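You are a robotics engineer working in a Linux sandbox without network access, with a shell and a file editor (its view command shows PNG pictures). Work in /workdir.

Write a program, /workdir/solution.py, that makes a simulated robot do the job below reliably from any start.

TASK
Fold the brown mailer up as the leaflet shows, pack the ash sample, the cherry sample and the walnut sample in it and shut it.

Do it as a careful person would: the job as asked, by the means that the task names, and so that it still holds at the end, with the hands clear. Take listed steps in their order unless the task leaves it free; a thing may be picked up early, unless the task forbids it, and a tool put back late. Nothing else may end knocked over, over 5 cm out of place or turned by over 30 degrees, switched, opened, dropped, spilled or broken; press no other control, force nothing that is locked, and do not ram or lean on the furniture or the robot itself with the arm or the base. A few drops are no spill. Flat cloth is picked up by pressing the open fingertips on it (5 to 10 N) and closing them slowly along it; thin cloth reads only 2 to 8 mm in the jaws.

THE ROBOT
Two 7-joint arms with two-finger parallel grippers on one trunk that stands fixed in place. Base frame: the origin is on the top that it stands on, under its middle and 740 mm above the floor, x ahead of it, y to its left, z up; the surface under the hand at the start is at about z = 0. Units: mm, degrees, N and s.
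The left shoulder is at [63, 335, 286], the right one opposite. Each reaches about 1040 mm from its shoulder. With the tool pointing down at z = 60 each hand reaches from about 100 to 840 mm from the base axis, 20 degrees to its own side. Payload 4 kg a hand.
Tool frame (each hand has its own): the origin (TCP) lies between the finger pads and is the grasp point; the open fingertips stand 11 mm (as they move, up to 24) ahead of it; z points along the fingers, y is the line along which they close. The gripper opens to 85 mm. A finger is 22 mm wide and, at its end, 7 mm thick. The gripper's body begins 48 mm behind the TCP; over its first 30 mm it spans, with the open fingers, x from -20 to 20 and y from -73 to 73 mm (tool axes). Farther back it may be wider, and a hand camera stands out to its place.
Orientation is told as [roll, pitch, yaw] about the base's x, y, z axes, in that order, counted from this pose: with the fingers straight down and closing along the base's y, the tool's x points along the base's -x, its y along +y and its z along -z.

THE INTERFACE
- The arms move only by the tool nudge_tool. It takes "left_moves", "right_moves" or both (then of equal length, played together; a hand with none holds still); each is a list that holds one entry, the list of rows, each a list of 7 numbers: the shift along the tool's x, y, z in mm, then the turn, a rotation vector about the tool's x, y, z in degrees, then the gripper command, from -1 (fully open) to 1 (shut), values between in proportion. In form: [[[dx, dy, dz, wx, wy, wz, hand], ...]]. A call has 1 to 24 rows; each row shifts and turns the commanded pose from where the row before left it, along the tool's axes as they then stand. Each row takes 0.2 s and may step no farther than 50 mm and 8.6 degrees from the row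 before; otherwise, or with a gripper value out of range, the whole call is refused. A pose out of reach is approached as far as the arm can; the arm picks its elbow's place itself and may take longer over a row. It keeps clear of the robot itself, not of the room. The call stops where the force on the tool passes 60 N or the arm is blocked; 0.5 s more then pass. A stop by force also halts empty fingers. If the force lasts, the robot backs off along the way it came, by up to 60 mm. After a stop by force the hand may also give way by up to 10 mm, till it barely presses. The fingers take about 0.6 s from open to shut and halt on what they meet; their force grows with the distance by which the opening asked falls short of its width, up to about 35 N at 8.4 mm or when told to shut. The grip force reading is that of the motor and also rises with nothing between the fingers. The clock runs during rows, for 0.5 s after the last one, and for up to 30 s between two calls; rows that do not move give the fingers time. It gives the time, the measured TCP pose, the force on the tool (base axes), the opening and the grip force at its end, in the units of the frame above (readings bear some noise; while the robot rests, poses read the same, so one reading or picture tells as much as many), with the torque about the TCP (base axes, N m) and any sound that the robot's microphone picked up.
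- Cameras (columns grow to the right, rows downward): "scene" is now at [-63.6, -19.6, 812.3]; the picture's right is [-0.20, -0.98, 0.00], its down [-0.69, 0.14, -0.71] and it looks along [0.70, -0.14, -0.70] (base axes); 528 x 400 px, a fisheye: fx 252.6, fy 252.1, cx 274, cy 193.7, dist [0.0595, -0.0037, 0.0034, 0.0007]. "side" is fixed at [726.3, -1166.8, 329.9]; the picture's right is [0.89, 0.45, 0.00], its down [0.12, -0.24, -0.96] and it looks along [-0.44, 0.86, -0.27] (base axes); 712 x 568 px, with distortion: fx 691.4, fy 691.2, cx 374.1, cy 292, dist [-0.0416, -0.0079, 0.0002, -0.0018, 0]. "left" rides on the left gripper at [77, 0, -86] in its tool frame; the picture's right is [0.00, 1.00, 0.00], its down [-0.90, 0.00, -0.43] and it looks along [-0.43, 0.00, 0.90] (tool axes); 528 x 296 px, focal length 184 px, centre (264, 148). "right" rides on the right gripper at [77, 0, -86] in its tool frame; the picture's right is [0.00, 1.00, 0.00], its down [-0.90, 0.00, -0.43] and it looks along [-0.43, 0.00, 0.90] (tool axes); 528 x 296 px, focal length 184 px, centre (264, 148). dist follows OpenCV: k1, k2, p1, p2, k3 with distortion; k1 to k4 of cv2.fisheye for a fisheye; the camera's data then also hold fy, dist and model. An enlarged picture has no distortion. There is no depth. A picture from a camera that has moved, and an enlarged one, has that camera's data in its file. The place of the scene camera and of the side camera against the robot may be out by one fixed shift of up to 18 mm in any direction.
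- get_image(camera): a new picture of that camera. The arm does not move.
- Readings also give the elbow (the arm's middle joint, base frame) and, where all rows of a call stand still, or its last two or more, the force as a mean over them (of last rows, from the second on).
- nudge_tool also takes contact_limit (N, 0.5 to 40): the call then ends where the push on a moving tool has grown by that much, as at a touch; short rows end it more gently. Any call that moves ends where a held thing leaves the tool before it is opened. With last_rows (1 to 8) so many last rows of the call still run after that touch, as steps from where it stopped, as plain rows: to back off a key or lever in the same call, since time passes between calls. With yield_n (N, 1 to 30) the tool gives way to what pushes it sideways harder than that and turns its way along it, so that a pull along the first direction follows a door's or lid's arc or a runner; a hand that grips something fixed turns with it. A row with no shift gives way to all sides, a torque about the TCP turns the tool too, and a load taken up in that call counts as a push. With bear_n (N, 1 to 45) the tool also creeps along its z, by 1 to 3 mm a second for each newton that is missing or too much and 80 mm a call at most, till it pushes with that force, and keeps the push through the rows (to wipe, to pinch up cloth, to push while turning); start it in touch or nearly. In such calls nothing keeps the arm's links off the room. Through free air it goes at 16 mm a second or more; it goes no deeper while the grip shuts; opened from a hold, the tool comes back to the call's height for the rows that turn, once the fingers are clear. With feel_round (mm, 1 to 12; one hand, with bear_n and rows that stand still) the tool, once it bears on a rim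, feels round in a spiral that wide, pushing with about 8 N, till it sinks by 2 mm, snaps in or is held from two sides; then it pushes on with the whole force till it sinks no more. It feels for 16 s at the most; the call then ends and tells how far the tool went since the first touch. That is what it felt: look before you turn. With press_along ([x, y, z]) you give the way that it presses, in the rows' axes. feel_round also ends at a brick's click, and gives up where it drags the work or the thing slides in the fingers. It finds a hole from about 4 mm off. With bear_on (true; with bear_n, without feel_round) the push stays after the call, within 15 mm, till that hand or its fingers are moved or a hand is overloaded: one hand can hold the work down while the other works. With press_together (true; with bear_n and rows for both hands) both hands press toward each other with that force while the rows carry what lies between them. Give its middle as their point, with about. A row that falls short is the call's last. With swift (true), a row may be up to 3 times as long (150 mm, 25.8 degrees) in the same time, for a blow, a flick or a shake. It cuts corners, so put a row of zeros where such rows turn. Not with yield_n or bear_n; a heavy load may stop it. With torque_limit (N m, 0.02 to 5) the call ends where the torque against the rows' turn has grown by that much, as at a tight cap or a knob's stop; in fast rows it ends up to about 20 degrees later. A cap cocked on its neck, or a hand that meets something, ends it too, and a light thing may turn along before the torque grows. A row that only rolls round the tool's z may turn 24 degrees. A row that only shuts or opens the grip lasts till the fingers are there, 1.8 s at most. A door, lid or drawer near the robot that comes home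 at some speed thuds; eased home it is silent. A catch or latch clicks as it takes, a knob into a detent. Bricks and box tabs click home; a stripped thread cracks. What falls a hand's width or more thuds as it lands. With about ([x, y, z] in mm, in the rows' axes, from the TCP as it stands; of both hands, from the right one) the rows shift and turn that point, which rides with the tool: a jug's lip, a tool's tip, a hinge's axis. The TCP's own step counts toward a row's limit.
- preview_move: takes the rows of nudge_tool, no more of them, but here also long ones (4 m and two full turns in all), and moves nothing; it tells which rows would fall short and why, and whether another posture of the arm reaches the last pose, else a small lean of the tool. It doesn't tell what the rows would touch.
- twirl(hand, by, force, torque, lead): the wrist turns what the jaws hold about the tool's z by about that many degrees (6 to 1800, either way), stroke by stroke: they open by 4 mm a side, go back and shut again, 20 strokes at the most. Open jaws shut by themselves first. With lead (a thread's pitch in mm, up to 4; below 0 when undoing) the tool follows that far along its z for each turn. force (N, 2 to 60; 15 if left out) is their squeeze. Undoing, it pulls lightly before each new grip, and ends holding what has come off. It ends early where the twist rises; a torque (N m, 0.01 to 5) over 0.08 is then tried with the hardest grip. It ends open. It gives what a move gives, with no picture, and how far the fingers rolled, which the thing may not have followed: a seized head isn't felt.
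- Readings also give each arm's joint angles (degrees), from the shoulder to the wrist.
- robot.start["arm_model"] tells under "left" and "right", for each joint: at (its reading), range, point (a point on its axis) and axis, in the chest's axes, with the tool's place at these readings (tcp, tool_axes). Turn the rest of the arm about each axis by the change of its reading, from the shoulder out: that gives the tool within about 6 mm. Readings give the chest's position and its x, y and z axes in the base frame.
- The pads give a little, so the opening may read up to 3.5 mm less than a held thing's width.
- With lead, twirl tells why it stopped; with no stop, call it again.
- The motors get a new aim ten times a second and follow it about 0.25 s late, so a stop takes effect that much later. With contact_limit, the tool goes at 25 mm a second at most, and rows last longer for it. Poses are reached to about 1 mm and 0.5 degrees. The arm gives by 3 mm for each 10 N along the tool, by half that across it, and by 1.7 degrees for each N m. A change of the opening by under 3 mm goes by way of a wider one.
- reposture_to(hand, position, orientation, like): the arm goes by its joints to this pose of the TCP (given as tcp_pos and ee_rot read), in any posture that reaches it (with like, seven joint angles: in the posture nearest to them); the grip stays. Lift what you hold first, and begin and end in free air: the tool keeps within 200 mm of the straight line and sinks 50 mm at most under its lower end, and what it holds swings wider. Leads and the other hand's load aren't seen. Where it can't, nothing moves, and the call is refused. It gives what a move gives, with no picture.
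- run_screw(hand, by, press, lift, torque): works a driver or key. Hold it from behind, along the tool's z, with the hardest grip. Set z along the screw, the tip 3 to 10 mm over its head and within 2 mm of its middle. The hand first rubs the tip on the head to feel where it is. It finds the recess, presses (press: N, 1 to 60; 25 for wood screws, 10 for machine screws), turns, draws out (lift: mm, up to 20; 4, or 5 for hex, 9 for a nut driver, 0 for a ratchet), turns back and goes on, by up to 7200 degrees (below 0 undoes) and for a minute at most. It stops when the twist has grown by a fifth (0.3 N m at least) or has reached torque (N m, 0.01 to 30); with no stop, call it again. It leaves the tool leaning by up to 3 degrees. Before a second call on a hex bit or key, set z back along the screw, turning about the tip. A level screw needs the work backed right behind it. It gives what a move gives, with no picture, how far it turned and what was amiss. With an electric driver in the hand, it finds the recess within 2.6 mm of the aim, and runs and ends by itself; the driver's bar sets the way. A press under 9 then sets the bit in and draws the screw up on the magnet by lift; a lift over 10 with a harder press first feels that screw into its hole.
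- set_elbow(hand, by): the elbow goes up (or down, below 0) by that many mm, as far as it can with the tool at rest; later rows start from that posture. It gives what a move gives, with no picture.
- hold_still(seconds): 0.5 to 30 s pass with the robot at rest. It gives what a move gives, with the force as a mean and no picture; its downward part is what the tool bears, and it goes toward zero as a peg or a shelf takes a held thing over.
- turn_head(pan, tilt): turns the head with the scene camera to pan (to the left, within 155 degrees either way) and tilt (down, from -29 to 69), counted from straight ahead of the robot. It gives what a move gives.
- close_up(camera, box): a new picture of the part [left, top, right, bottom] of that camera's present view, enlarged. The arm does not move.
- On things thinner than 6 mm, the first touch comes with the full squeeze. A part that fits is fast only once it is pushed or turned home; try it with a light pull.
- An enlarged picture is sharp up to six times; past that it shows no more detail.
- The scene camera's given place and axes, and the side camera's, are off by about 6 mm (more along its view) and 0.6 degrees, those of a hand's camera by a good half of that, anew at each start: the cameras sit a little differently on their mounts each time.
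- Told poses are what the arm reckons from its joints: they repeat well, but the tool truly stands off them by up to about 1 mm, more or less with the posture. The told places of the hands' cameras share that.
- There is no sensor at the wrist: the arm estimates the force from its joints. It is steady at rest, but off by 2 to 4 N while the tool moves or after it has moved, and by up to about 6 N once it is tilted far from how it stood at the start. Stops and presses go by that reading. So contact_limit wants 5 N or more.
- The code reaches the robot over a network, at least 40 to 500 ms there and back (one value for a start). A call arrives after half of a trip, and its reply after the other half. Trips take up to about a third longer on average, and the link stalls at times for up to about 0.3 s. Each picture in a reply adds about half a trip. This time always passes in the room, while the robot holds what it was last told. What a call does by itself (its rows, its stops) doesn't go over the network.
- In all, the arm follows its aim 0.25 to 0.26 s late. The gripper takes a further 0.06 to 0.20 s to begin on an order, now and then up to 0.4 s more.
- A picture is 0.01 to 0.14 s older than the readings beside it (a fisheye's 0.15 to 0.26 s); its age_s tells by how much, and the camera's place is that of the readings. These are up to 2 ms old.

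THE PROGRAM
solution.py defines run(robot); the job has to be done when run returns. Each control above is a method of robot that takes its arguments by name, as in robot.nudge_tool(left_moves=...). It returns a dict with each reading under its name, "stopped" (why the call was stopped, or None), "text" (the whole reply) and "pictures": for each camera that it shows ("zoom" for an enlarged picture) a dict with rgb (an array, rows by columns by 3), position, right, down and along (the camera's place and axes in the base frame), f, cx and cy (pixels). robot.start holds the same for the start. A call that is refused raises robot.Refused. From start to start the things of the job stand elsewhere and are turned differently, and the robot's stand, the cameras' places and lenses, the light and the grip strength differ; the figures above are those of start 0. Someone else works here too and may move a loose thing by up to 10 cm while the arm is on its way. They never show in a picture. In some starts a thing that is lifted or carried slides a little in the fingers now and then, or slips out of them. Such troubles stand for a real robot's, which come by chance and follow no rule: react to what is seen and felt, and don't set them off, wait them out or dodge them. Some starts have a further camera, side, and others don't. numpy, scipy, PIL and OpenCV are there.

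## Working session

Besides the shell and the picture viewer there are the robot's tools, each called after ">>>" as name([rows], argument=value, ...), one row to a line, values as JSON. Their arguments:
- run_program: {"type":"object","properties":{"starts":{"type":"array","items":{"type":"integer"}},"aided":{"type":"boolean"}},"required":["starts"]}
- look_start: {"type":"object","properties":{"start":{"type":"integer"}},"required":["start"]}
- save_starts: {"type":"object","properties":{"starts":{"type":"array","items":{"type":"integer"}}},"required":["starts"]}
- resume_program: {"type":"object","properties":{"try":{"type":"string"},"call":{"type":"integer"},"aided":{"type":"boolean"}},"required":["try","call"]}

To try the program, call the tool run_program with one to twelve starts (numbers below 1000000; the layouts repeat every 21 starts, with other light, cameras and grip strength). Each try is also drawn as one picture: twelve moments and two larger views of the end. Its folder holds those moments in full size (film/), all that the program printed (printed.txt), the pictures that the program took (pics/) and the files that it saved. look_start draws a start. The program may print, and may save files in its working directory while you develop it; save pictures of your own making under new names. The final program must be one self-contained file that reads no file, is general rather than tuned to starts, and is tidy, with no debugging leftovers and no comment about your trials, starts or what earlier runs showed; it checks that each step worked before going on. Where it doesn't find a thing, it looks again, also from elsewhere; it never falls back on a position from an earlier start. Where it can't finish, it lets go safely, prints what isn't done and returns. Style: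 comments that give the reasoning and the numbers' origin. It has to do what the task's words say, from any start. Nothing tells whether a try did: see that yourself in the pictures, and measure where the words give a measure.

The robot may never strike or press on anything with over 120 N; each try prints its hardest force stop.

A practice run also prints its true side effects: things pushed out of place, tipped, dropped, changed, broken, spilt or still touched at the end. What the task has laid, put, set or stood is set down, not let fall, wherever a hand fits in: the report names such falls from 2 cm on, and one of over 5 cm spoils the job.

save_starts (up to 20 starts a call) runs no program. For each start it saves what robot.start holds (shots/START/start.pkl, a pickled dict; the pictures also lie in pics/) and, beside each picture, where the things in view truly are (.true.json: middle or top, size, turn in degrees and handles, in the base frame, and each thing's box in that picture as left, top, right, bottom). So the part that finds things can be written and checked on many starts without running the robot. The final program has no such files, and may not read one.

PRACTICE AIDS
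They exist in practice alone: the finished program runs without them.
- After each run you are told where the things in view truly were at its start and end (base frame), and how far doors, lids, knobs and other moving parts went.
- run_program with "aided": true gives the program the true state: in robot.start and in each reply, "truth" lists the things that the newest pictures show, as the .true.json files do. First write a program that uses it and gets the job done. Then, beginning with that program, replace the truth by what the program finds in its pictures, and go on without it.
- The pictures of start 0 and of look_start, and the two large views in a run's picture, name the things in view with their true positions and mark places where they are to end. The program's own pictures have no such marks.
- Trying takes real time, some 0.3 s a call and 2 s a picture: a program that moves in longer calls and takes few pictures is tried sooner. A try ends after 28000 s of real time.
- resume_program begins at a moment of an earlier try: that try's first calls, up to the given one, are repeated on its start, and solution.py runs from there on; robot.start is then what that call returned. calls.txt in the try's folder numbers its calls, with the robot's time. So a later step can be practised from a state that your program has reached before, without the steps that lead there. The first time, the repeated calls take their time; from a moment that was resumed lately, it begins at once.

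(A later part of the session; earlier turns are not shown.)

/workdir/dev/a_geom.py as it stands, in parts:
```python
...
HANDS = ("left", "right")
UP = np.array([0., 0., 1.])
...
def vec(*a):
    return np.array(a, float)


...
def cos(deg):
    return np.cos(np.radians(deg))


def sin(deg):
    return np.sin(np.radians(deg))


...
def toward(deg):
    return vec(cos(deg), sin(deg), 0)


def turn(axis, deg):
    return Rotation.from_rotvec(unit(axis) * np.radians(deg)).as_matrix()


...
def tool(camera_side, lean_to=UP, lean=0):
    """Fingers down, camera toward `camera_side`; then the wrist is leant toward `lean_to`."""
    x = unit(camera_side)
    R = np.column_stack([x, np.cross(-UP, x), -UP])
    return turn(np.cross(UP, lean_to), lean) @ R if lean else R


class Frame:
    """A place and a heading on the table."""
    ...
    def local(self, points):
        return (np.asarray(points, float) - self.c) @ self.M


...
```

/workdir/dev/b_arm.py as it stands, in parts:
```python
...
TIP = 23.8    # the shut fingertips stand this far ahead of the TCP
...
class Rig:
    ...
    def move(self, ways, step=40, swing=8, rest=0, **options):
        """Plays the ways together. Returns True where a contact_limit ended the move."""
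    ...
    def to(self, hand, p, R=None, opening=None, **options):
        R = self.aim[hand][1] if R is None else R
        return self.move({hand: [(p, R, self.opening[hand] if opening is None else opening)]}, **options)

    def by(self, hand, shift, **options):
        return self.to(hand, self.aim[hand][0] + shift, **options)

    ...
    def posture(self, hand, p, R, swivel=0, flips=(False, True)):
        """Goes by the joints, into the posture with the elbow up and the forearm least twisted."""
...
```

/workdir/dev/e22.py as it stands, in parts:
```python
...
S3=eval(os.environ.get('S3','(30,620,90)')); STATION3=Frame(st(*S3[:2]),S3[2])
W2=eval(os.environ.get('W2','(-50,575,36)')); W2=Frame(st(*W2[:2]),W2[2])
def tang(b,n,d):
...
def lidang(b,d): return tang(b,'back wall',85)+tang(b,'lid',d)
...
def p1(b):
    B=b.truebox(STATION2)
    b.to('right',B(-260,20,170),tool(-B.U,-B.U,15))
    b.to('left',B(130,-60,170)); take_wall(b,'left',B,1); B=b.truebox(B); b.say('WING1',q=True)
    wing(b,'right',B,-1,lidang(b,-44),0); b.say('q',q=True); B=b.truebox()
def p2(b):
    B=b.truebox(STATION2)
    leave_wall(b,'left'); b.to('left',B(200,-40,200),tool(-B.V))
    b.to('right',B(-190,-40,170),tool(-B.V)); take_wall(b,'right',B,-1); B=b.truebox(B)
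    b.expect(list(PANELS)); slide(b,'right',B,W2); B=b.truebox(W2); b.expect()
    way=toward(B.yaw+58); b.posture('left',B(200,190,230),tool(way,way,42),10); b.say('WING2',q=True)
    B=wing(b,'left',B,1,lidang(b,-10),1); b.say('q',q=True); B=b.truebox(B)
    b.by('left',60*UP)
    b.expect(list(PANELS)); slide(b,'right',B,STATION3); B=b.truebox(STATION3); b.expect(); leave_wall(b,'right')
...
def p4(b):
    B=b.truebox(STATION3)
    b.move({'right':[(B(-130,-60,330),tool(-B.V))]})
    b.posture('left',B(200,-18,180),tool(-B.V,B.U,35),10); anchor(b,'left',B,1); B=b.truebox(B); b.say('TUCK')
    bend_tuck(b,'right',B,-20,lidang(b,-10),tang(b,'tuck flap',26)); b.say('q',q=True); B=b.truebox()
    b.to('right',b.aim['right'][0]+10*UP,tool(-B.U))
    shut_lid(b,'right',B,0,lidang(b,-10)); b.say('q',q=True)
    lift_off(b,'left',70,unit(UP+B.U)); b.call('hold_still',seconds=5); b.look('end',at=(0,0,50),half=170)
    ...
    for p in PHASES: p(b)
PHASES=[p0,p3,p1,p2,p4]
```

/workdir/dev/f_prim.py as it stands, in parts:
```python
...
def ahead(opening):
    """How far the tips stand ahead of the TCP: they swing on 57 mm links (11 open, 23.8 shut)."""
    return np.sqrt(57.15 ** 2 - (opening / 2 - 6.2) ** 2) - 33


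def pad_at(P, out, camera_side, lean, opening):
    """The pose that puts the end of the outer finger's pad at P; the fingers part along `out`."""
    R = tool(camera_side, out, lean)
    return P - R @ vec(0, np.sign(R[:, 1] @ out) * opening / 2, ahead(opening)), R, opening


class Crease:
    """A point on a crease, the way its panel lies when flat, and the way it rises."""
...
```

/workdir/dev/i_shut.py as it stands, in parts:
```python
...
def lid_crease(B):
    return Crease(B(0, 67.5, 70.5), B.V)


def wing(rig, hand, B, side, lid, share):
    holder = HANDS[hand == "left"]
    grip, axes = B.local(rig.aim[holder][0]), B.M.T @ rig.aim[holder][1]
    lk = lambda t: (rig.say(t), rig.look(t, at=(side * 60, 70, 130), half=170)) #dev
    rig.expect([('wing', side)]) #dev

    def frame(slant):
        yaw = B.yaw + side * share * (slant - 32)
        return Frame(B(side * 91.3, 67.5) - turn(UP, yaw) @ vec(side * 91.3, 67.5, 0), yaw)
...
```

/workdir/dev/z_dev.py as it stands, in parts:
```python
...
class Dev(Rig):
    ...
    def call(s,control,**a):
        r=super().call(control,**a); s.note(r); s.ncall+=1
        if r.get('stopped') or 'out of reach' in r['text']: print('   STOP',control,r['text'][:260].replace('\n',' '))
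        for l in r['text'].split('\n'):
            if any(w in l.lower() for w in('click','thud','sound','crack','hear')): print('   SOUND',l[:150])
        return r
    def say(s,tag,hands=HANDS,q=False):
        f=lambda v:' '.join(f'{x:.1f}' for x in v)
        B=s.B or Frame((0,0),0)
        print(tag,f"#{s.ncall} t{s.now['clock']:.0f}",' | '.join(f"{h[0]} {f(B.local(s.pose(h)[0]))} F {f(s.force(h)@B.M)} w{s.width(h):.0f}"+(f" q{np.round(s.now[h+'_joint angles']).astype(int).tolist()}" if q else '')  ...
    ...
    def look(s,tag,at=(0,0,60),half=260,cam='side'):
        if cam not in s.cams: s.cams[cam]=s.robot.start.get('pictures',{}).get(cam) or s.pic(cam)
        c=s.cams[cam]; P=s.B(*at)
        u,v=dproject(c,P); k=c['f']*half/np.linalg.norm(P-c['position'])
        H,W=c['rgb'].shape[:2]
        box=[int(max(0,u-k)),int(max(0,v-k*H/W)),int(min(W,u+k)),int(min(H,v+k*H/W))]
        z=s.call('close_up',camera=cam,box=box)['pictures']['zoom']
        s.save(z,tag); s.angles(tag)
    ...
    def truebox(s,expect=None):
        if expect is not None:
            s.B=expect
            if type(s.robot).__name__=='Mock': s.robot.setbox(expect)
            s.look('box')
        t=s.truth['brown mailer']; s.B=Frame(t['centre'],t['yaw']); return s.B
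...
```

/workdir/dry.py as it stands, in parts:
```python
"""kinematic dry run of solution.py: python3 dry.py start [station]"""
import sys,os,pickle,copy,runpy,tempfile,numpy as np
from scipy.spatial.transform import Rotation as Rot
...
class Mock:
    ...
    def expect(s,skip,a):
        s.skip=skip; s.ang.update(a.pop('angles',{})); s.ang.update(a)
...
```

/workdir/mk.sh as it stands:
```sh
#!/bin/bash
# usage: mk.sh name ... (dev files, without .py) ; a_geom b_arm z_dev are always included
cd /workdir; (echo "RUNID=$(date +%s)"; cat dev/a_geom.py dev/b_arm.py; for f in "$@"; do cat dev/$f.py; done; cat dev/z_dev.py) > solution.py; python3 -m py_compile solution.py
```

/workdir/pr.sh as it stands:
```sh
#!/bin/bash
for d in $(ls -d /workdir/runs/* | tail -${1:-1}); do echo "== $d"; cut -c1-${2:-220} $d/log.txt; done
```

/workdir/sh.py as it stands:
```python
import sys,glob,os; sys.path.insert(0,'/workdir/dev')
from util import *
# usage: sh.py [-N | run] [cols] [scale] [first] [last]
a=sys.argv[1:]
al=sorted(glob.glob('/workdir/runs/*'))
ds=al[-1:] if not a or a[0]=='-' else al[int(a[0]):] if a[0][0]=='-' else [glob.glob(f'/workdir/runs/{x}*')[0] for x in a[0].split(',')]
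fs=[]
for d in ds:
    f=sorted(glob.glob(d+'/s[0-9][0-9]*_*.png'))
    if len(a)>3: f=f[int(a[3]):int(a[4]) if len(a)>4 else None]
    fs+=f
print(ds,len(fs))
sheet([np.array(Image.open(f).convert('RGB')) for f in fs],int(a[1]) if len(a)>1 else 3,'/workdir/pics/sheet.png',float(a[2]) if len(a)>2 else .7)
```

View /workdir/pics/sheet.png

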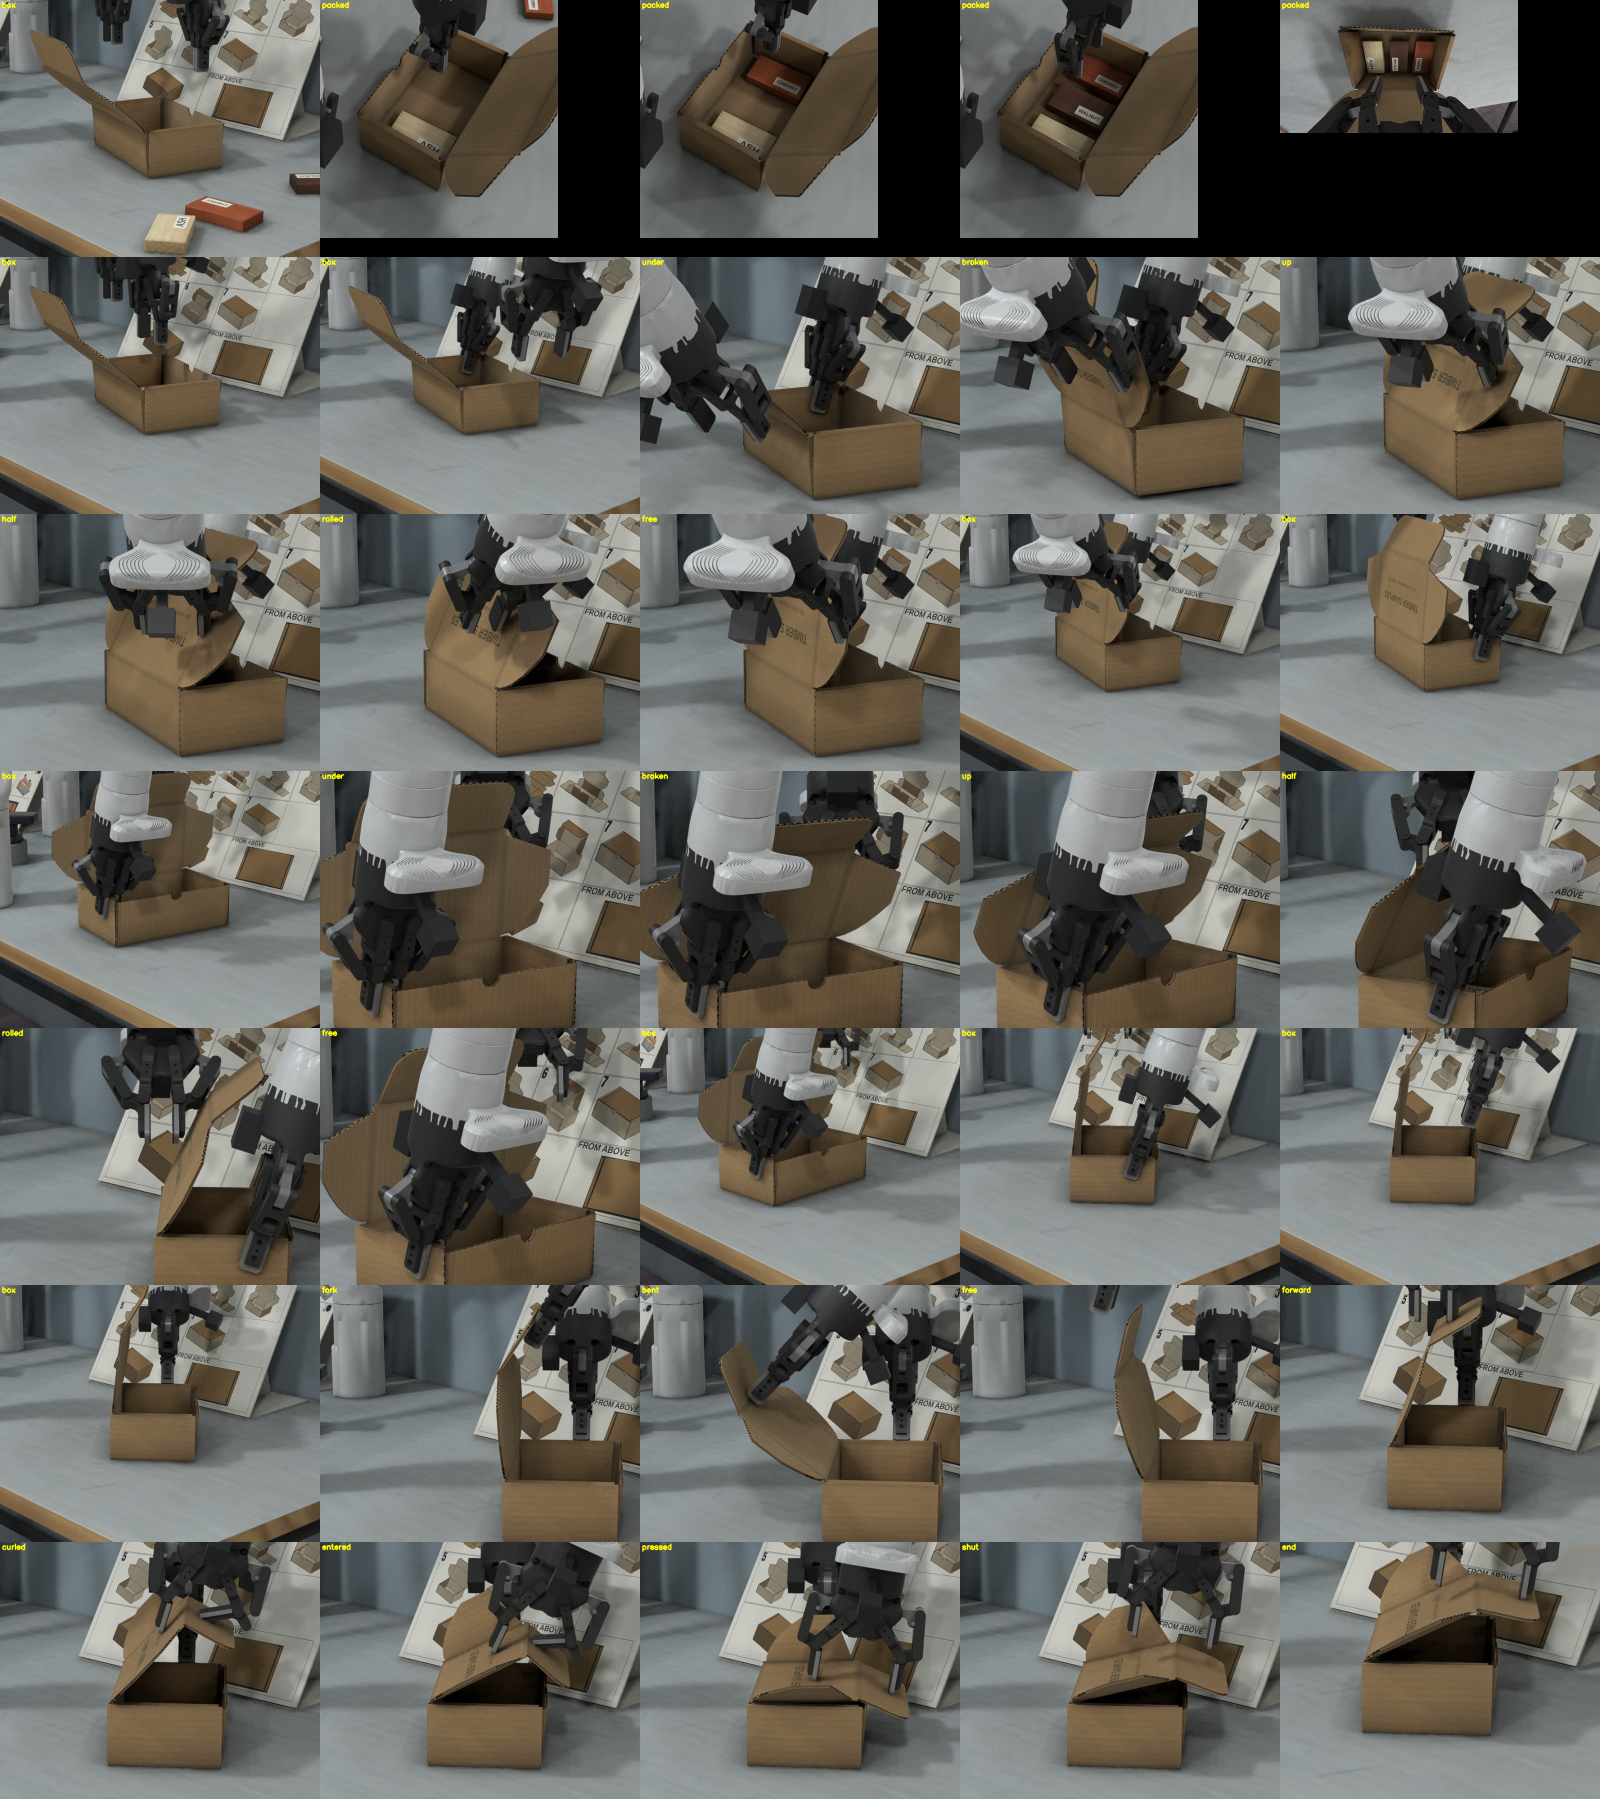

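```bash
cd /workdir && python3 - <<'EOF'
s=open('dev/i_shut.py').read()
a=s.index('def wing(')
s=s[:a]+'''def twist(rig, hand, at, path):
    """Pinches a flap and turns it through the path; `at` gives the pose for (depth, *a path's entry)."""
    rig.move({hand: [(*at(-45, *path[0]), 60), at(-10, *path[0]), at(30, *path[0])]}, step=30)
    rig.grip(hand, 0)
    rig.say('pinched', [hand]); rig.look('pinched', at=(0, 100, 130), half=200) #dev
    for a, b in zip(path, path[1:]):
        rig.move({hand: [at(30, *angles) for angles in np.linspace(a, b, 8)[1:]]}, step=20, rest=4)
        rig.say('twisted', [hand]); rig.look('twisted', at=(0, 100, 130), half=200) #dev
    rig.grip(hand, 45)
    rig.move({hand: [at(-25, *path[-1])]})


def start_wing(rig, hand, B, side, lid):
    crease = lid_crease(B)
    rig.expect([('wing', side)]) #dev

    def at(depth, lid, bend):
        up, wing = crease.way(lid), side * B.U * cos(bend) + crease.way(lid + 90) * sin(bend)
        x, z = wing * cos(14) - up * sin(14), -up * cos(14) - wing * sin(14)
        return crease.point + side * 91.3 * B.U + 100 * up + 41 * wing + (depth - TIP) * z, np.column_stack([x, np.cross(z, x), z])

    twist(rig, hand, at, [(lid, 0), (min(lid, 65), 104), (min(lid, 65), 62)])


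def wing(rig, hand, B, side, lid, share):
    holder = HANDS[hand == "left"]
    grip, axes = B.local(rig.aim[holder][0]), B.M.T @ rig.aim[holder][1]
    lk = lambda t: (rig.say(t), rig.look(t, at=(side * 60, 70, 130), half=170)) #dev
    rig.expect([('wing', side)]) #dev

    def frame(slant):
        yaw = B.yaw + side * share * (slant - 40)
        return Frame(B(side * 91.3, 67.5) - turn(UP, yaw) @ vec(side * 91.3, 67.5, 0), yaw)

    def at(lid, bend, slant):
        F = frame(slant)
        out, crease = side * F.U, lid_crease(F)
        across = out * cos(slant) - F.V * sin(slant)
        way = out * sin(slant) + F.V * cos(slant)
        R = tool(way, way, 42)
        aside, forward = 45 * vec(cos(bend), sin(bend)) + 1.5 * vec(sin(bend), -cos(bend))
        opening = (forward + 1.5) / sin(slant)
        behind = crease.point + 70 * crease.way(lid) - 1.5 * crease.way(lid + 90) + (91.3 + aside - opening * cos(slant)) * out
        return behind + opening / 2 * across - R @ vec(-10, 0, ahead(opening)), R, opening

    def play(steps, **options):
        ways = {hand: [at(*step) for step in steps]}
        if share:
            ways[holder] = [(frame(step[2]).out(grip), frame(step[2]).M @ axes) for step in steps]
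        rig.move(ways, **options)
        rig.expect(box=frame(steps[-1][2])) #dev

    first, out = at(lid - 14, 48, 40), side * B.U
    rig.move({hand: [(first[0] + 85 * out + 90 * UP, *first[1:]), (first[0] + 70 * out, *first[1:]), first]})
    lk('under') #dev
    rig.expect([('wing', side), 'lid', 'tuck']) #dev
    play([(a, 48, 40) for a in np.linspace(lid - 14, 90, 6)[1:]], step=16)
    lk('up') #dev
    rig.expect([('wing', side), 'lid'], angles={'lid': 5}) #dev
    roll = [(90, bend, slant) for bend, slant in ((65, 45), (78, 50), (90, 55), (105, 62), (120, 70), (137, 79), (153, 88))]
    play(roll, step=10, swing=4)
    lk('rolled') #dev
    rig.call("hold_still", seconds=9)
    play(roll[-2:1:-1] + [(90, 72, 47), (70, 65, 45), (50, 55, 45)], step=14, swing=5)
    rig.expect(angles={'lid': -10, ('wing', side): 90}) #dev
    rig.by(hand, 90 * side * frame(45).U + 20 * UP)
    lk('free') #dev
    return frame(45)


def bend_tuck(rig, hand, B, lid, tuck):
    crease = lid_crease(B)
    rig.expect(['tuck', 'lid', ('wing', 1), ('wing', -1)]) #dev

    def at(depth, lid, tuck):
        return (crease.point - 15 * B.U + 119.6 * crease.way(lid) + (61 - depth + TIP) * crease.way(lid + tuck),
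                tool(-B.U, -B.V, lid + tuck - 90))

    twist(rig, hand, at, [(lid, tuck), (30, 102), (55, 58)])
    rig.expect(angles={'tuck': 56}) #dev


def shut_lid(rig, hand, B, lid):
    crease = Crease(lid_crease(B).point - 15 * B.U, B.V)
    lk = lambda t: (rig.say(t, [hand]), rig.look(t, at=(0, 20, 100), half=170)) #dev
    rig.expect(['tuck', 'lid', ('wing', 1), ('wing', -1)]) #dev

    def behind(lid, radius):
        return crease.point + radius * crease.way(lid) - 1.5 * crease.way(lid + 90)

    def cage(lid, radius, lean, opening=85):
        return pad_at(behind(lid, radius), B.V, -B.U, -lean, opening)

    def hook(lid, radius, v, z):
        span = behind(lid, radius) - B(-15, v, z)
        return cage(lid, radius, np.degrees(np.arctan2(span[2], span @ B.V)), np.linalg.norm(span))

    first = cage(lid - 12, 102, -18)
    rig.move({hand: [(first[0] - 75 * first[1][:, 2], *first[1:]), first]})
    lk('cage') #dev
    rig.move({hand: [cage(a, np.interp(a, (120, 135), (102, 95)), np.interp(a, (lid - 12, 135), (-18, 12)))
                     for a in np.linspace(lid - 12, 135, 8)[1:]]}, step=16)
    lk('forward') #dev
    rig.move({hand: [hook(138, 85, -71, 108), hook(140, 76, -61, 92), hook(141, 70, -53, 83)]}, step=6, swing=3)
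    lk('curled') #dev
    rig.move({hand: [hook(a, 70, -53, 83) for a in (147, 153)]}, step=4, swing=3)
    lk('entering') #dev
    rig.move({hand: [hook(a, 70, -53, 83) for a in (159, 165)]}, step=4, swing=3)
    lk('entered') #dev
    rig.move({hand: [cage(165, 70, 6, 85), cage(180, 70, 0), cage(183, 70, 0)]}, step=4, swing=3)
    lk('pressed') #dev
    rig.call("hold_still", seconds=9)
    rig.by(hand, 60 * UP, step=10)
    lk('shut') #dev
'''
open('dev/i_shut.py','w').write(s)
s=open('dev/e22.py').read()
s=s.replace("    wing(b,'right',B,-1,lidang(b,-44),0)","    start_wing(b,'right',B,-1,lidang(b,-44)); B=b.truebox(B); wing(b,'right',B,-1,lidang(b,-44),0)")
s=s.replace("b.to('right',B(-260,20,170),tool(-B.U,-B.U,15))","b.to('right',B(-200,100,260),tool(-B.U,B.V,20))")
s=s.replace("way=toward(B.yaw+58); b.posture('left',B(200,190,230),tool(way,way,42),10); b.say('WING2',q=True)","b.posture('left',B(160,130,290),tool(B.U,B.U+B.V,20),10); b.say('WING2',q=True); start_wing(b,'left',B,1,lidang(b,-10)); B=b.truebox(B)")
s=s.replace("(-50,575,36)","(-40,555,42)")
s=s.replace("bend_tuck(b,'right',B,-20,","bend_tuck(b,'right',B,").replace("    b.to('right',b.aim['right'][0]+10*UP,tool(-B.U))\n","").replace("shut_lid(b,'right',B,0,","shut_lid(b,'right',B,").replace("(B(-130,-60,330),tool(-B.V))","(B(-130,-60,330),tool(-B.V)),(B(-60,30,340),tool(-B.U))")
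s=s.replace("[p0,p3,p1,p2,p4]","[p0,p3,p1,p2,p4] if 'DRY' in os.environ else [p1,p2,p4]")
open('dev/e22.py','w').write(s)
EOF
sed -i 's/^import sys,os,pickle/import os; os.environ["DRY"]="1"\nimport sys,os,pickle/' dry.py
./mk.sh c_blank h_model d_steer f_prim g_fold i_shut e22;  (R=50 timeout 400 python3 dry.py 17 1 |cut -c1-250 >/tmp/a & C=58-190 timeout 400 python3 dry.py 17 1 |grep -v 'front ear' |cut -c1-200 >/tmp/b; wait); cat /tmp/a /tmp/b; sed -n '236,246p' runs/045_start17/calls.txt
```

```text
ok
calls 153 clock 220 elbow s max 294
WORST (joint+20, wall-30) right joint 31 #65; left leaflet 36 #111
#65 p1/start_wing/twist r body tuck 0; r link tuck 4
#67 p1/start_wing/twist r body tuck 0
#72 p1/wing r link lid 1; r link tuck 4
#76 p1/wing/play r link tuck 1
#79 p1/wing/play r link tuck 3
#96 p2/start_wing/twist l body tuck 0; l link tuck 0; l link lid 0
#98 p2/start_wing/twist l link lid 1; l link tuck 0; l body tuck 0
#100 p2/start_wing/twist l link tuck 0; l body tuck 0
#101 p2/start_wing/twist l link tuck 0; l body tuck 7; l finger tuck 1
ok
calls 153 clock 220 elbow s max 294
236 465.9 s nudge_tool
237 467.3 s nudge_tool
238 467.4 s close_up
239 467.8 s get_image
240 468.1 s close_up
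241 471.5 s nudge_tool
242 473.1 s nudge_tool
243 475.4 s nudge_tool
244 476.7 s nudge_tool
245 476.8 s close_up
246 480.2 s nudge_tool
```

```bash
cd /workdir && sed -i 's/x, z = wing \* cos(14) - up \* sin(14), -up \* cos(14) - wing \* sin(14)/x, z = wing * cos(24) - up * sin(24), -up * cos(24) - wing * sin(24)/; s/100 \* up + 41 \* wing/98 * up + 44 * wing/; s/(min(lid, 65), 104)/(min(lid, 65), 100)/' dev/i_shut.py
./mk.sh c_blank h_model d_steer f_prim g_fold i_shut e22;  (R=50 timeout 400 python3 dry.py 17 1 |cut -c1-250 >/tmp/a & C=62-72 timeout 400 python3 dry.py 17 1 |grep -v 'front ear' |cut -c1-200 >/tmp/b; wait); cat /tmp/a /tmp/b
```

```text
ok
calls 153 clock 220 elbow s max 286
WORST (joint+20, wall-30) right joint 34 #65; left joint 21 #96; left leaflet 36 #111
#72 p1/wing r link lid 1; r link tuck 4
DRY call 96 left margin 1 err 2 elbow s 180 [ 398. -302.  171.] [ 59.  74.   6.   3. -13. 103. -29.] wrist dist 737
DRY call 98 left margin 1 err 4 elbow s 142 [ 383. -311.  172.] [ 64.  74.  10.   3.  -8. 103. -11.] wrist dist 741
ok
calls 153 clock 220 elbow s max 286
```

```bash
cd /workdir && sed -i 's/min(lid, 65)/min(lid, 56)/g' dev/i_shut.py; sed -i 's/(-40,555,42)/(-35,535,42)/' dev/e22.py
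./mk.sh c_blank h_model d_steer f_prim g_fold i_shut e22;  (R=80 timeout 400 python3 dry.py 17 1 |cut -c1-250 >/tmp/a & Q=94-112 timeout 400 python3 dry.py 17 1 |cut -c1-200 >/tmp/b; wait); cat /tmp/a /tmp/b
```

```text
ok
calls 153 clock 220 elbow s max 289
WORST (joint+20, wall-30) left leaflet 31 #111; right joint 36 #135
#94 l [ 53  46   7  73 -37  53 -67] sw 6   #94 r [-42  33  -6 118   0  46 -12] sw 4   
#95 l [ 53  46   7  73 -37  53 -67] sw 6   #95 r [-42  33  -6 118   0  46 -12] sw 4   
#96 l [ 70  52   6  52   2  68 -10] sw 6   #96 r [-42  33  -6 118   0  46 -12] sw 4   
#97 l [ 70  52   6  52   2  68 -10] sw 6   #97 r [-42  33  -6 118   0  46 -12] sw 4   
#98 l [ 60  46   4  65 -15  55 -27] sw 4   #98 r [-42  33  -6 118   0  46 -12] sw 4   
#99 l [ 60  46   4  65 -15  55 -27] sw 4   #99 r [-42  33  -6 118   0  46 -12] sw 4   
#100 l [ 60  46   4  65 -15  55 -27] sw 4   #100 r [-42  33  -6 118   0  46 -12] sw 4   
#101 l [ 59  42   5  64 -14  61 -28] sw 4   #101 r [-42  33  -6 118   0  46 -12] sw 4   
#102 l [ 59  42   5  64 -14  61 -28] sw 4   #102 r [-42  33  -6 118   0  46 -12] sw 4   
#103 l [ 51  41   1  98 -78  25 -74] sw 0   #103 r [-42  33  -6 118   0  46 -12] sw 4   
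#104 l [ 51  41   1  98 -78  25 -74] sw 0   #104 r [-42  33  -6 118   0  46 -12] sw 4   
#105 l [ 54  43   5  90 -70  29 -84] sw 4   #105 r [-42  33  -6 118   0  46 -12] sw 4   
#106 l [ 54  43   5  90 -70  29 -84] sw 4   #106 r [-42  33  -6 118   0  46 -12] sw 4   
#107 l [ 58  45   7  86 -68  29 -91] sw 6   #107 r [-25  47 -15  87  16  65   4] sw 10   
#108 l [ 58  45   7  86 -68  29 -91] sw 6   #108 r [-25  47 -15  87  16  65   4] sw 10   
#109 l [ 58  45   7  86 -68  29 -91] sw 6   #109 r [-25  47 -15  87  16  65   4] sw 10   
#110 l [ 50  41  -2 100 -82  23 -70] sw -2   #110 r [-41  35  -7 114   2  48 -10] sw 4   
#111 l [ 42  38   2 101 -74  32 -70] sw 2   #111 r [-41  35  -7 114   2  48 -10] sw 4   
#112 l [ 42  38   2 101 -74  32 -70] sw 2   #112 r [-41  35  -7 114   2  48 -10] sw 4   
ok
calls 153 clock 220 elbow s max 289
```

>>> resume_program(try="045_start17", call=239, aided=true)

```text
start 17: the program ran to its end; ended at 637 s after 91 calls; force stops 1, the hardest at 80 N; side effects: sample box lid is still touched; sample box flap is still touched; picture: runs/046_start17/film.png
truly, at the start (base frame, mm): brown mailer middle [282.0, -366.0, 2.0], turned -170.0 degrees; ash sample middle [453.0, -730.0, 8.0], turned 83.0 degrees; brown mailer inside top [282.0, -370.0, 3.0], turned -170.0 degrees; cherry sample middle [518.0, -658.0, 8.0], turned 145.0 degrees; walnut sample middle [663.0, -526.0, 8.0], turned -173.0 degrees; leaflet middle [531.0, -78.0, 133.0], turned -41.0 degrees; brown mailer left lid wing middle [432.0, -532.0, 2.0], turned to 0.0 degrees (shut 90.0, open 0.0); brown mailer left front ear middle [390.0, -249.0, 2.0], turned to -0.0 degrees (shut 90.0, open 0.0); brown mailer lid middle [316.0, -553.0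, 2.0], turned to 0.0 degrees (shut 90.0, open 0.0); brown mailer left back ear middle [424.0, -436.0, 2.0], turned to 0.0 degrees (shut 90.0, open 0.0); brown mailer tuck flap middle [333.0, -642.0, 2.0], turned to -0.0 degrees (shut 90.0, open 0.0); brown mailer back wall middle [299.0, -460.0, 2.0], turned to -0.0 degrees (shut 90.0, open 0.0); brown mailer front wall middle [264.0, -272.0, 2.0], turned to 0.0 degrees (shut 90.0, open 0.0); brown mailer left outer wall middle [417.0, -341.0, 2.0], turned to 0.0 degrees (shut 90.0, open 0.0); brown mailer right lid wing middle [200.0, -575.0, 2.0], turned to 0.0 degrees (shut 90.0, open 0.0); brown mailer left wall top middle [455.0, -334.0, 2.0], turned to 0.0 degrees (shut 90.0, open 0.0)
truly, at the end (base frame, mm): brown mailer middle [471.0, -428.0, 2.0], turned 91.0 degrees; ash sample middle [453.0, -730.0, 8.0], turned 83.0 degrees; brown mailer inside top [467.0, -428.0, 3.0], turned 91.0 degrees; brown mailer right wall top middle [470.0, -328.0, 71.0], turned to 77.5 degrees (shut 90.0, open 0.0); brown mailer right lid wing middle [469.0, -336.0, 99.0], turned to 89.4 degrees (shut 90.0, open 0.0); brown mailer tuck flap middle [518.0, -428.0, 151.0], turned to 67.9 degrees (shut 90.0, open 0.0); brown mailer lid middle [450.0, -428.0, 116.0], turned to 39.8 degrees (shut 90.0, open 0.0); brown mailer right outer wall middle [470.0, -325.0, 36.0], turned to 89.7 degrees (shut 90.0, open 0.0); brown mailer right inner wall middle [470.0, -332.0, 38.0], turned to 101.8 degrees (shut 90.0, open 0.0); brown mailer right front ear middle [507.0, -328.0, 37.0], turned to 89.7 degrees (shut 90.0, open 0.0); brown mailer left lid wing middle [470.0, -520.0, 99.0], turned to 90.4 degrees (shut 90.0, open 0.0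); brown mailer front wall middle [535.0, -428.0, 36.0], turned to 85.0 degrees (shut 90.0, open 0.0); brown mailer left wall top middle [471.0, -528.0, 71.0], turned to 81.3 degrees (shut 90.0, open 0.0); brown mailer back wall middle [410.0, -429.0, 36.0], turned to 91.1 degrees (shut 90.0, open 0.0); brown mailer left inner wall middle [471.0, -525.0, 38.0], turned to 98.0 degrees (shut 90.0, open 0.0); brown mailer left front ear middle [508.0, -528.0, 37.0], turned to 89.5 degrees (shut 90.0, open 0.0)
truly, parts that move: brown mailer left lid wing turns from 90 (shut) to 0 (open) degrees: 0 at the start, -0.6 to 152.5 on the way, 90.4 at the end; brown mailer left front ear turns from 90 (shut) to 0 (open) degrees: -0 at the start, -0 to 89.9 on the way, 89.5 at the end; brown mailer lid turns from 90 (shut) to 0 (open) degrees: 0 at the start, -56.3 to 51.7 on the way, 39.8 at the end; brown mailer left back ear turns from 90 (shut) to 0 (open) degrees: 0 at the start, 0 to 89.9 on the way, 89.5 at the end; brown mailer tuck flap turns from 90 (shut) to 0 (open) degrees: -0 at the start, -0 to 101 on the way, 67.9 at the end; brown mailer back wall turns from 90 (shut) to 0 (open) degrees: -0 at the start, -0 to 91.1 on the way, 91.1 at the end; brown mailer front wall turns from 90 (shut) to 0 (open) degrees: 0 at the start, 0 to 85.1 on the way, 85 at the end; brown mailer left outer wall turns from 90 (shut) to 0 (open) degrees: 0 at the start, 0 to 90.3 on the way, 89.6 at the end
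```

```bash
cd /workdir; cat > pr2.sh <<'EOF'
#!/bin/bash
./pr.sh 1 400 | sed -E 's/ (Rout|Lout|Rfroear|Lfroear|Rbacear|Lbacear|Linn|Rinn|Rtop|Ltop)=[-0-9]+\??//g' | cut -c1-${1:-170}
EOF
chmod +x pr2.sh; ./pr2.sh; python3 sh.py - 5 .45 1
```

```text
== /workdir/runs/046_start17
  > box lid=-43 bac=85 fro=85 | box -4 -1 2 yaw 1 tilt 0
wall #6 t478 l 99.6 -35.2 68.2 F -0.7 -1.0 0.2 w10
  > box lid=-43 bac=85 fro=85 tuc=26? | box -1 0 2 yaw 0 tilt 0
WING1 #7 t478 l 100.5 -35.7 68.2 F -0.7 -1.0 0.2 w10 q[51, 69, -9, 36, -8, 78, -83] | r -199.6 98.5 260.1 F -1.3 0.1 0.1 w53 q[-46, 20, 6, 95, -24, 65, 2]
pinched #9 t482 r -133.0 136.1 132.0 F -2.0 0.7 1.0 w3
  > pinched lid=-43 bac=85 fro=85 tuc=26 | box 1 -0 2 yaw 0 tilt 0
twisted #11 t487 r -84.5 109.4 162.1 F -4.3 0.9 1.2 w3
  > twisted lid=-43 bac=85 fro=85 Llidwin=100 tuc=26 | box 1 -0 2 yaw 0 tilt 0
twisted #13 t490 r -111.2 111.9 158.6 F -1.6 0.2 2.2 w3
  > twisted lid=-43 bac=85 fro=85 Llidwin=62 tuc=26 | box 1 -0 2 yaw 0 tilt 0
  > box lid=-43 bac=85 fro=85 Llidwin=52 tuc=26 | box 1 -0 2 yaw 0 tilt 0
under #18 t499 l 99.7 -35.6 68.3 F -1.4 -0.9 0.5 w10 | r -115.9 128.5 110.2 F -1.8 1.3 1.4 w53
  > under lid=-43 bac=85 fro=85 Llidwin=52 tuc=26 | box -1 0 2 yaw 0 tilt 0
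up #20 t501 l 99.6 -36.1 68.2 F -0.6 -1.8 0.9 w10 | r -116.0 67.8 149.1 F -1.4 2.2 0.1 w53
  > up lid=2 bac=85? fro=85 Llidwin=52 tuc=26? | box -1 -2 2 yaw 1 tilt 0
rolled #22 t506 l 99.8 -35.2 68.2 F 0.4 -1.5 0.8 w10 | r -75.5 58.1 151.1 F -2.9 -0.5 -0.2 w24
  > rolled lid=3 bac=85? fro=85 Llidwin=152 tuc=26 | box 0 0 2 yaw 0 tilt 0
free #26 t520 l 99.6 -35.5 68.2 F -0.4 -1.5 0.1 w10 | r -204.4 108.5 150.6 F -0.4 0.9 2.3 w53
  > free lid=-10 bac=86 fro=85 Llidwin=91 tuc=26? | box 0 0 2 yaw 0 tilt 0
q #27 t520 l 99.6 -35.5 68.2 F -0.4 -1.5 0.1 w10 q[51, 69, -9, 36, -8, 78, -83] | r -204.4 108.5 150.6 F -0.4 0.9 2.3 w53 q[-50, 49, 14, 77, -37, 90, -30]
  > box lid=-10 bac=86 fro=85 Llidwin=91 tuc=26? | box -4 -1 2 yaw 1 tilt 0
wall #34 t534 r -98.9 -35.6 66.4 F -0.2 -2.0 0.6 w10
  > box lid=-10 bac=86 fro=85 Llidwin=91 tuc=26? | box 1 0 2 yaw 0 tilt 0
  > box lid=-10 bac=86 fro=85 Llidwin=91 tuc=26 | box -0 0 2 yaw 1 tilt 0
WING2 #38 t542 l 159.7 130.8 289.3 F 0.8 -1.6 0.2 w34 q[61, 32, 16, 70, -24, 66, -85] | r -101.0 -35.0 66.9 F 1.3 -1.7 0.2 w10 q[-31, 33, 10, 118, -11, 47, 1]
pinched #40 t546 l 131.9 90.1 159.9 F -0.2 -3.1 1.5 w3
  > pinched lid=-11 bac=86? fro=85 Llidwin=91 tuc=26? | box -1 1 2 yaw 0 tilt 0
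twisted #42 t550 l 84.0 85.5 169.6 F 2.4 -1.1 0.7 w3
  > twisted lid=-30 bac=86? fro=85 Llidwin=91 Rlidwin=100 tuc=26 | box -1 -0 2 yaw 0 tilt 0
twisted #44 t554 l 110.5 88.7 167.1 F 0.5 -2.7 2.9 w3
  > twisted lid=-30 bac=86? fro=85 Llidwin=91 Rlidwin=62 tuc=26 | box -1 1 2 yaw 0 tilt 0
  > box lid=-19 bac=86 fro=85 Llidwin=91 Rlidwin=52 tuc=26 | box -1 1 2 yaw 0 tilt 0
under #49 t562 l 116.6 109.6 134.3 F 1.1 -3.1 0.0 w53 | r -100.4 -35.6 66.8 F 1.6 -0.0 1.1 w10
  > under lid=-19 bac=86? fro=85 Llidwin=91 Rlidwin=52 tuc=26? | box 1 -1 2 yaw 0 tilt 0
up #51 t564 l 116.3 68.5 148.6 F 0.3 -1.8 0.8 w53 | r -100.4 -35.8 66.7 F 1.4 -0.9 1.1 w10
  > up bac=86? fro=85 Llidwin=91 Rlidwin=52 tuc=26? | box 1 -2 2 yaw -1 tilt 0
rolled #53 t570 l 75.1 57.6 151.4 F -0.2 -1.0 0.9 w24 | r -100.4 -34.8 66.9 F -1.1 -1.5 0.2 w10
  > rolled lid=2 bac=86? fro=85 Llidwin=91 Rlidwin=155 tuc=26 | box -1 -1 2 yaw 0 tilt 0
free #57 t586 l 202.9 110.6 151.1 F -1.0 -2.2 2.0 w53 | r -99.9 -35.4 67.1 F 1.3 -0.4 0.4 w10
  > free lid=-10 bac=86 fro=85 Llidwin=90 Rlidwin=90 tuc=26? | box 0 -1 2 yaw -1 tilt 0
q #58 t586 l 202.9 110.6 151.1 F -1.0 -2.2 2.0 w53 q[40, 37, -1, 102, -75, 29, -70] | r -99.9 -35.4 67.1 F 1.3 -0.4 0.4 w10 q[-30, 34, 8, 114, -8, 48, 1]
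  > box lid=-10 bac=86 fro=85 Llidwin=90 Rlidwin=90 tuc=26? | box 0 -1 2 yaw -1 tilt 0
  > box lid=-10 bac=86 fro=85 Llidwin=90 Rlidwin=90 tuc=26? | box -1 -0 3 yaw 0 tilt 1
  > box lid=-11 bac=86? fro=85 Llidwin=90 Rlidwin=90 tuc=26 | box -1 -0 2 yaw 1 tilt 0
anchor #70 t608 l 112.2 -20.0 90.6 F 6.7 1.8 18.9 w0
  > box lid=-11 bac=86 fro=85 Llidwin=90 Rlidwin=89 tuc=26 | box -4 -1 2 yaw -1 tilt 0
TUCK #71 t608 l 116.5 -17.0 90.6 F 6.7 1.9 18.9 w0 | r -56.2 29.7 339.5 F 0.3 -1.4 1.4 w34
pinched #73 t612 r -15.4 86.5 239.3 F 0.0 -1.2 2.2 w3
  > pinched lid=-12 bac=86 fro=85 Llidwin=90 Rlidwin=89 tuc=28 | box 0 0 2 yaw 0 tilt 0
twisted #75 t616 r -15.2 134.0 170.4 F 2.4 -3.6 1.5 w3
  > twisted lid=-56 bac=86 fro=85 Llidwin=90 Rlidwin=89 tuc=101 | box 0 0 2 yaw 0 tilt 0
twisted #77 t619 r -15.6 114.6 217.9 F 2.2 -3.3 -0.7 w3
  > twisted lid=-31 bac=86 fro=85 Llidwin=90 Rlidwin=89 tuc=58 | box -1 -0 2 yaw 0 tilt 0
q #80 t622 l 115.5 -17.5 90.4 F 7.7 2.2 23.0 w0 q[53, 57, 12, 67, -56, 40, -10] | r -15.7 93.6 269.1 F 1.5 -1.5 -0.6 w45 q[-4, 21, 14, 92, 2, 88, -72]
cage #81 t624 r -15.8 96.0 172.3 F 0.8 -1.2 2.8 w85
  > cage lid=-23 bac=86 fro=85 Llidwin=90 Rlidwin=89 tuc=58 | box 0 0 2 yaw 0 tilt 0
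forward #83 t628 r -15.1 -42.8 139.8 F 1.6 -0.5 2.5 w85
  > forward lid=48 bac=86? fro=85 Llidwin=90 Rlidwin=89 tuc=53 | box 0 0 2 yaw 0 tilt 0
curled #85 t630 r -14.5 -27.9 115.7 F 1.8 -6.2 7.2 w78
  > curled lid=51 bac=86? fro=85 Llidwin=90 Rlidwin=89 tuc=71 | box 0 0 2 yaw 0 tilt 0
entering #87 t632 r -14.7 -30.6 116.0 F 1.7 -1.9 13.9 w82
  > entering lid=52 bac=86? fro=85 Llidwin=90 Rlidwin=89 tuc=63 | box 0 0 2 yaw 0 tilt 0
entered #89 t634 r -14.9 -31.5 122.0 F 3.0 -3.2 32.3 w88
  > entered lid=50 bac=86? fro=85 Llidwin=90 Rlidwin=89 tuc=52 | box 0 0 2 yaw 0 tilt 0
   STOP nudge_tool clock: 636.9 left_tcp_pos: [478.3, -307.8, 88.4] left_ee_rot: [36.6, 0.2, -179.3] left_wrist_force: [3.0, -1.7, 0.9] left_ft_torque: [0.21, 0.16, -0.16
 line 984, in run
    try: main(Dev(robot))
         ~~~~^^^^^^^^^^^^
  File "solution.py", line 914, in main
    for p in PHASES: p(b)
                     ~^^^
  File "solution.py", line 908, in p4
    shut_lid(b,'right',B,lidang(b,-10)); b.say('q',q=True)
    ~~~~~~~~^^^^^^^^^^^^^^^^^^^^^^^^^^^
  File "solution.py", line 866, in shut_lid
    rig.move({hand: [cage(165, 70, 6, 85), cage(180, 70, 0), cage(183, 70, 0)]}, step=4, swing=3)
    ~~~~~~~~^^^^^^^^^^^^^^^^^^^^^^^^^^^^^^^^^^^^^^^^^^^^^^^^^^^^^^^^^^^^^^^^^^^^^^^^^^^^^^^^^^^^^
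  File "solution.py", line 202, in move
    raise Trouble("the %s hand stopped short: %s" % (" and ".join(ways), reply["stopped"] or "out of reach"))
<run_path>.Trouble: the right hand stopped short: stopped in row 8 (right hand): the force on the tool passed its limit at 80 N (the readings are from after the stop); th

['/workdir/runs/046_start17'] 32
```

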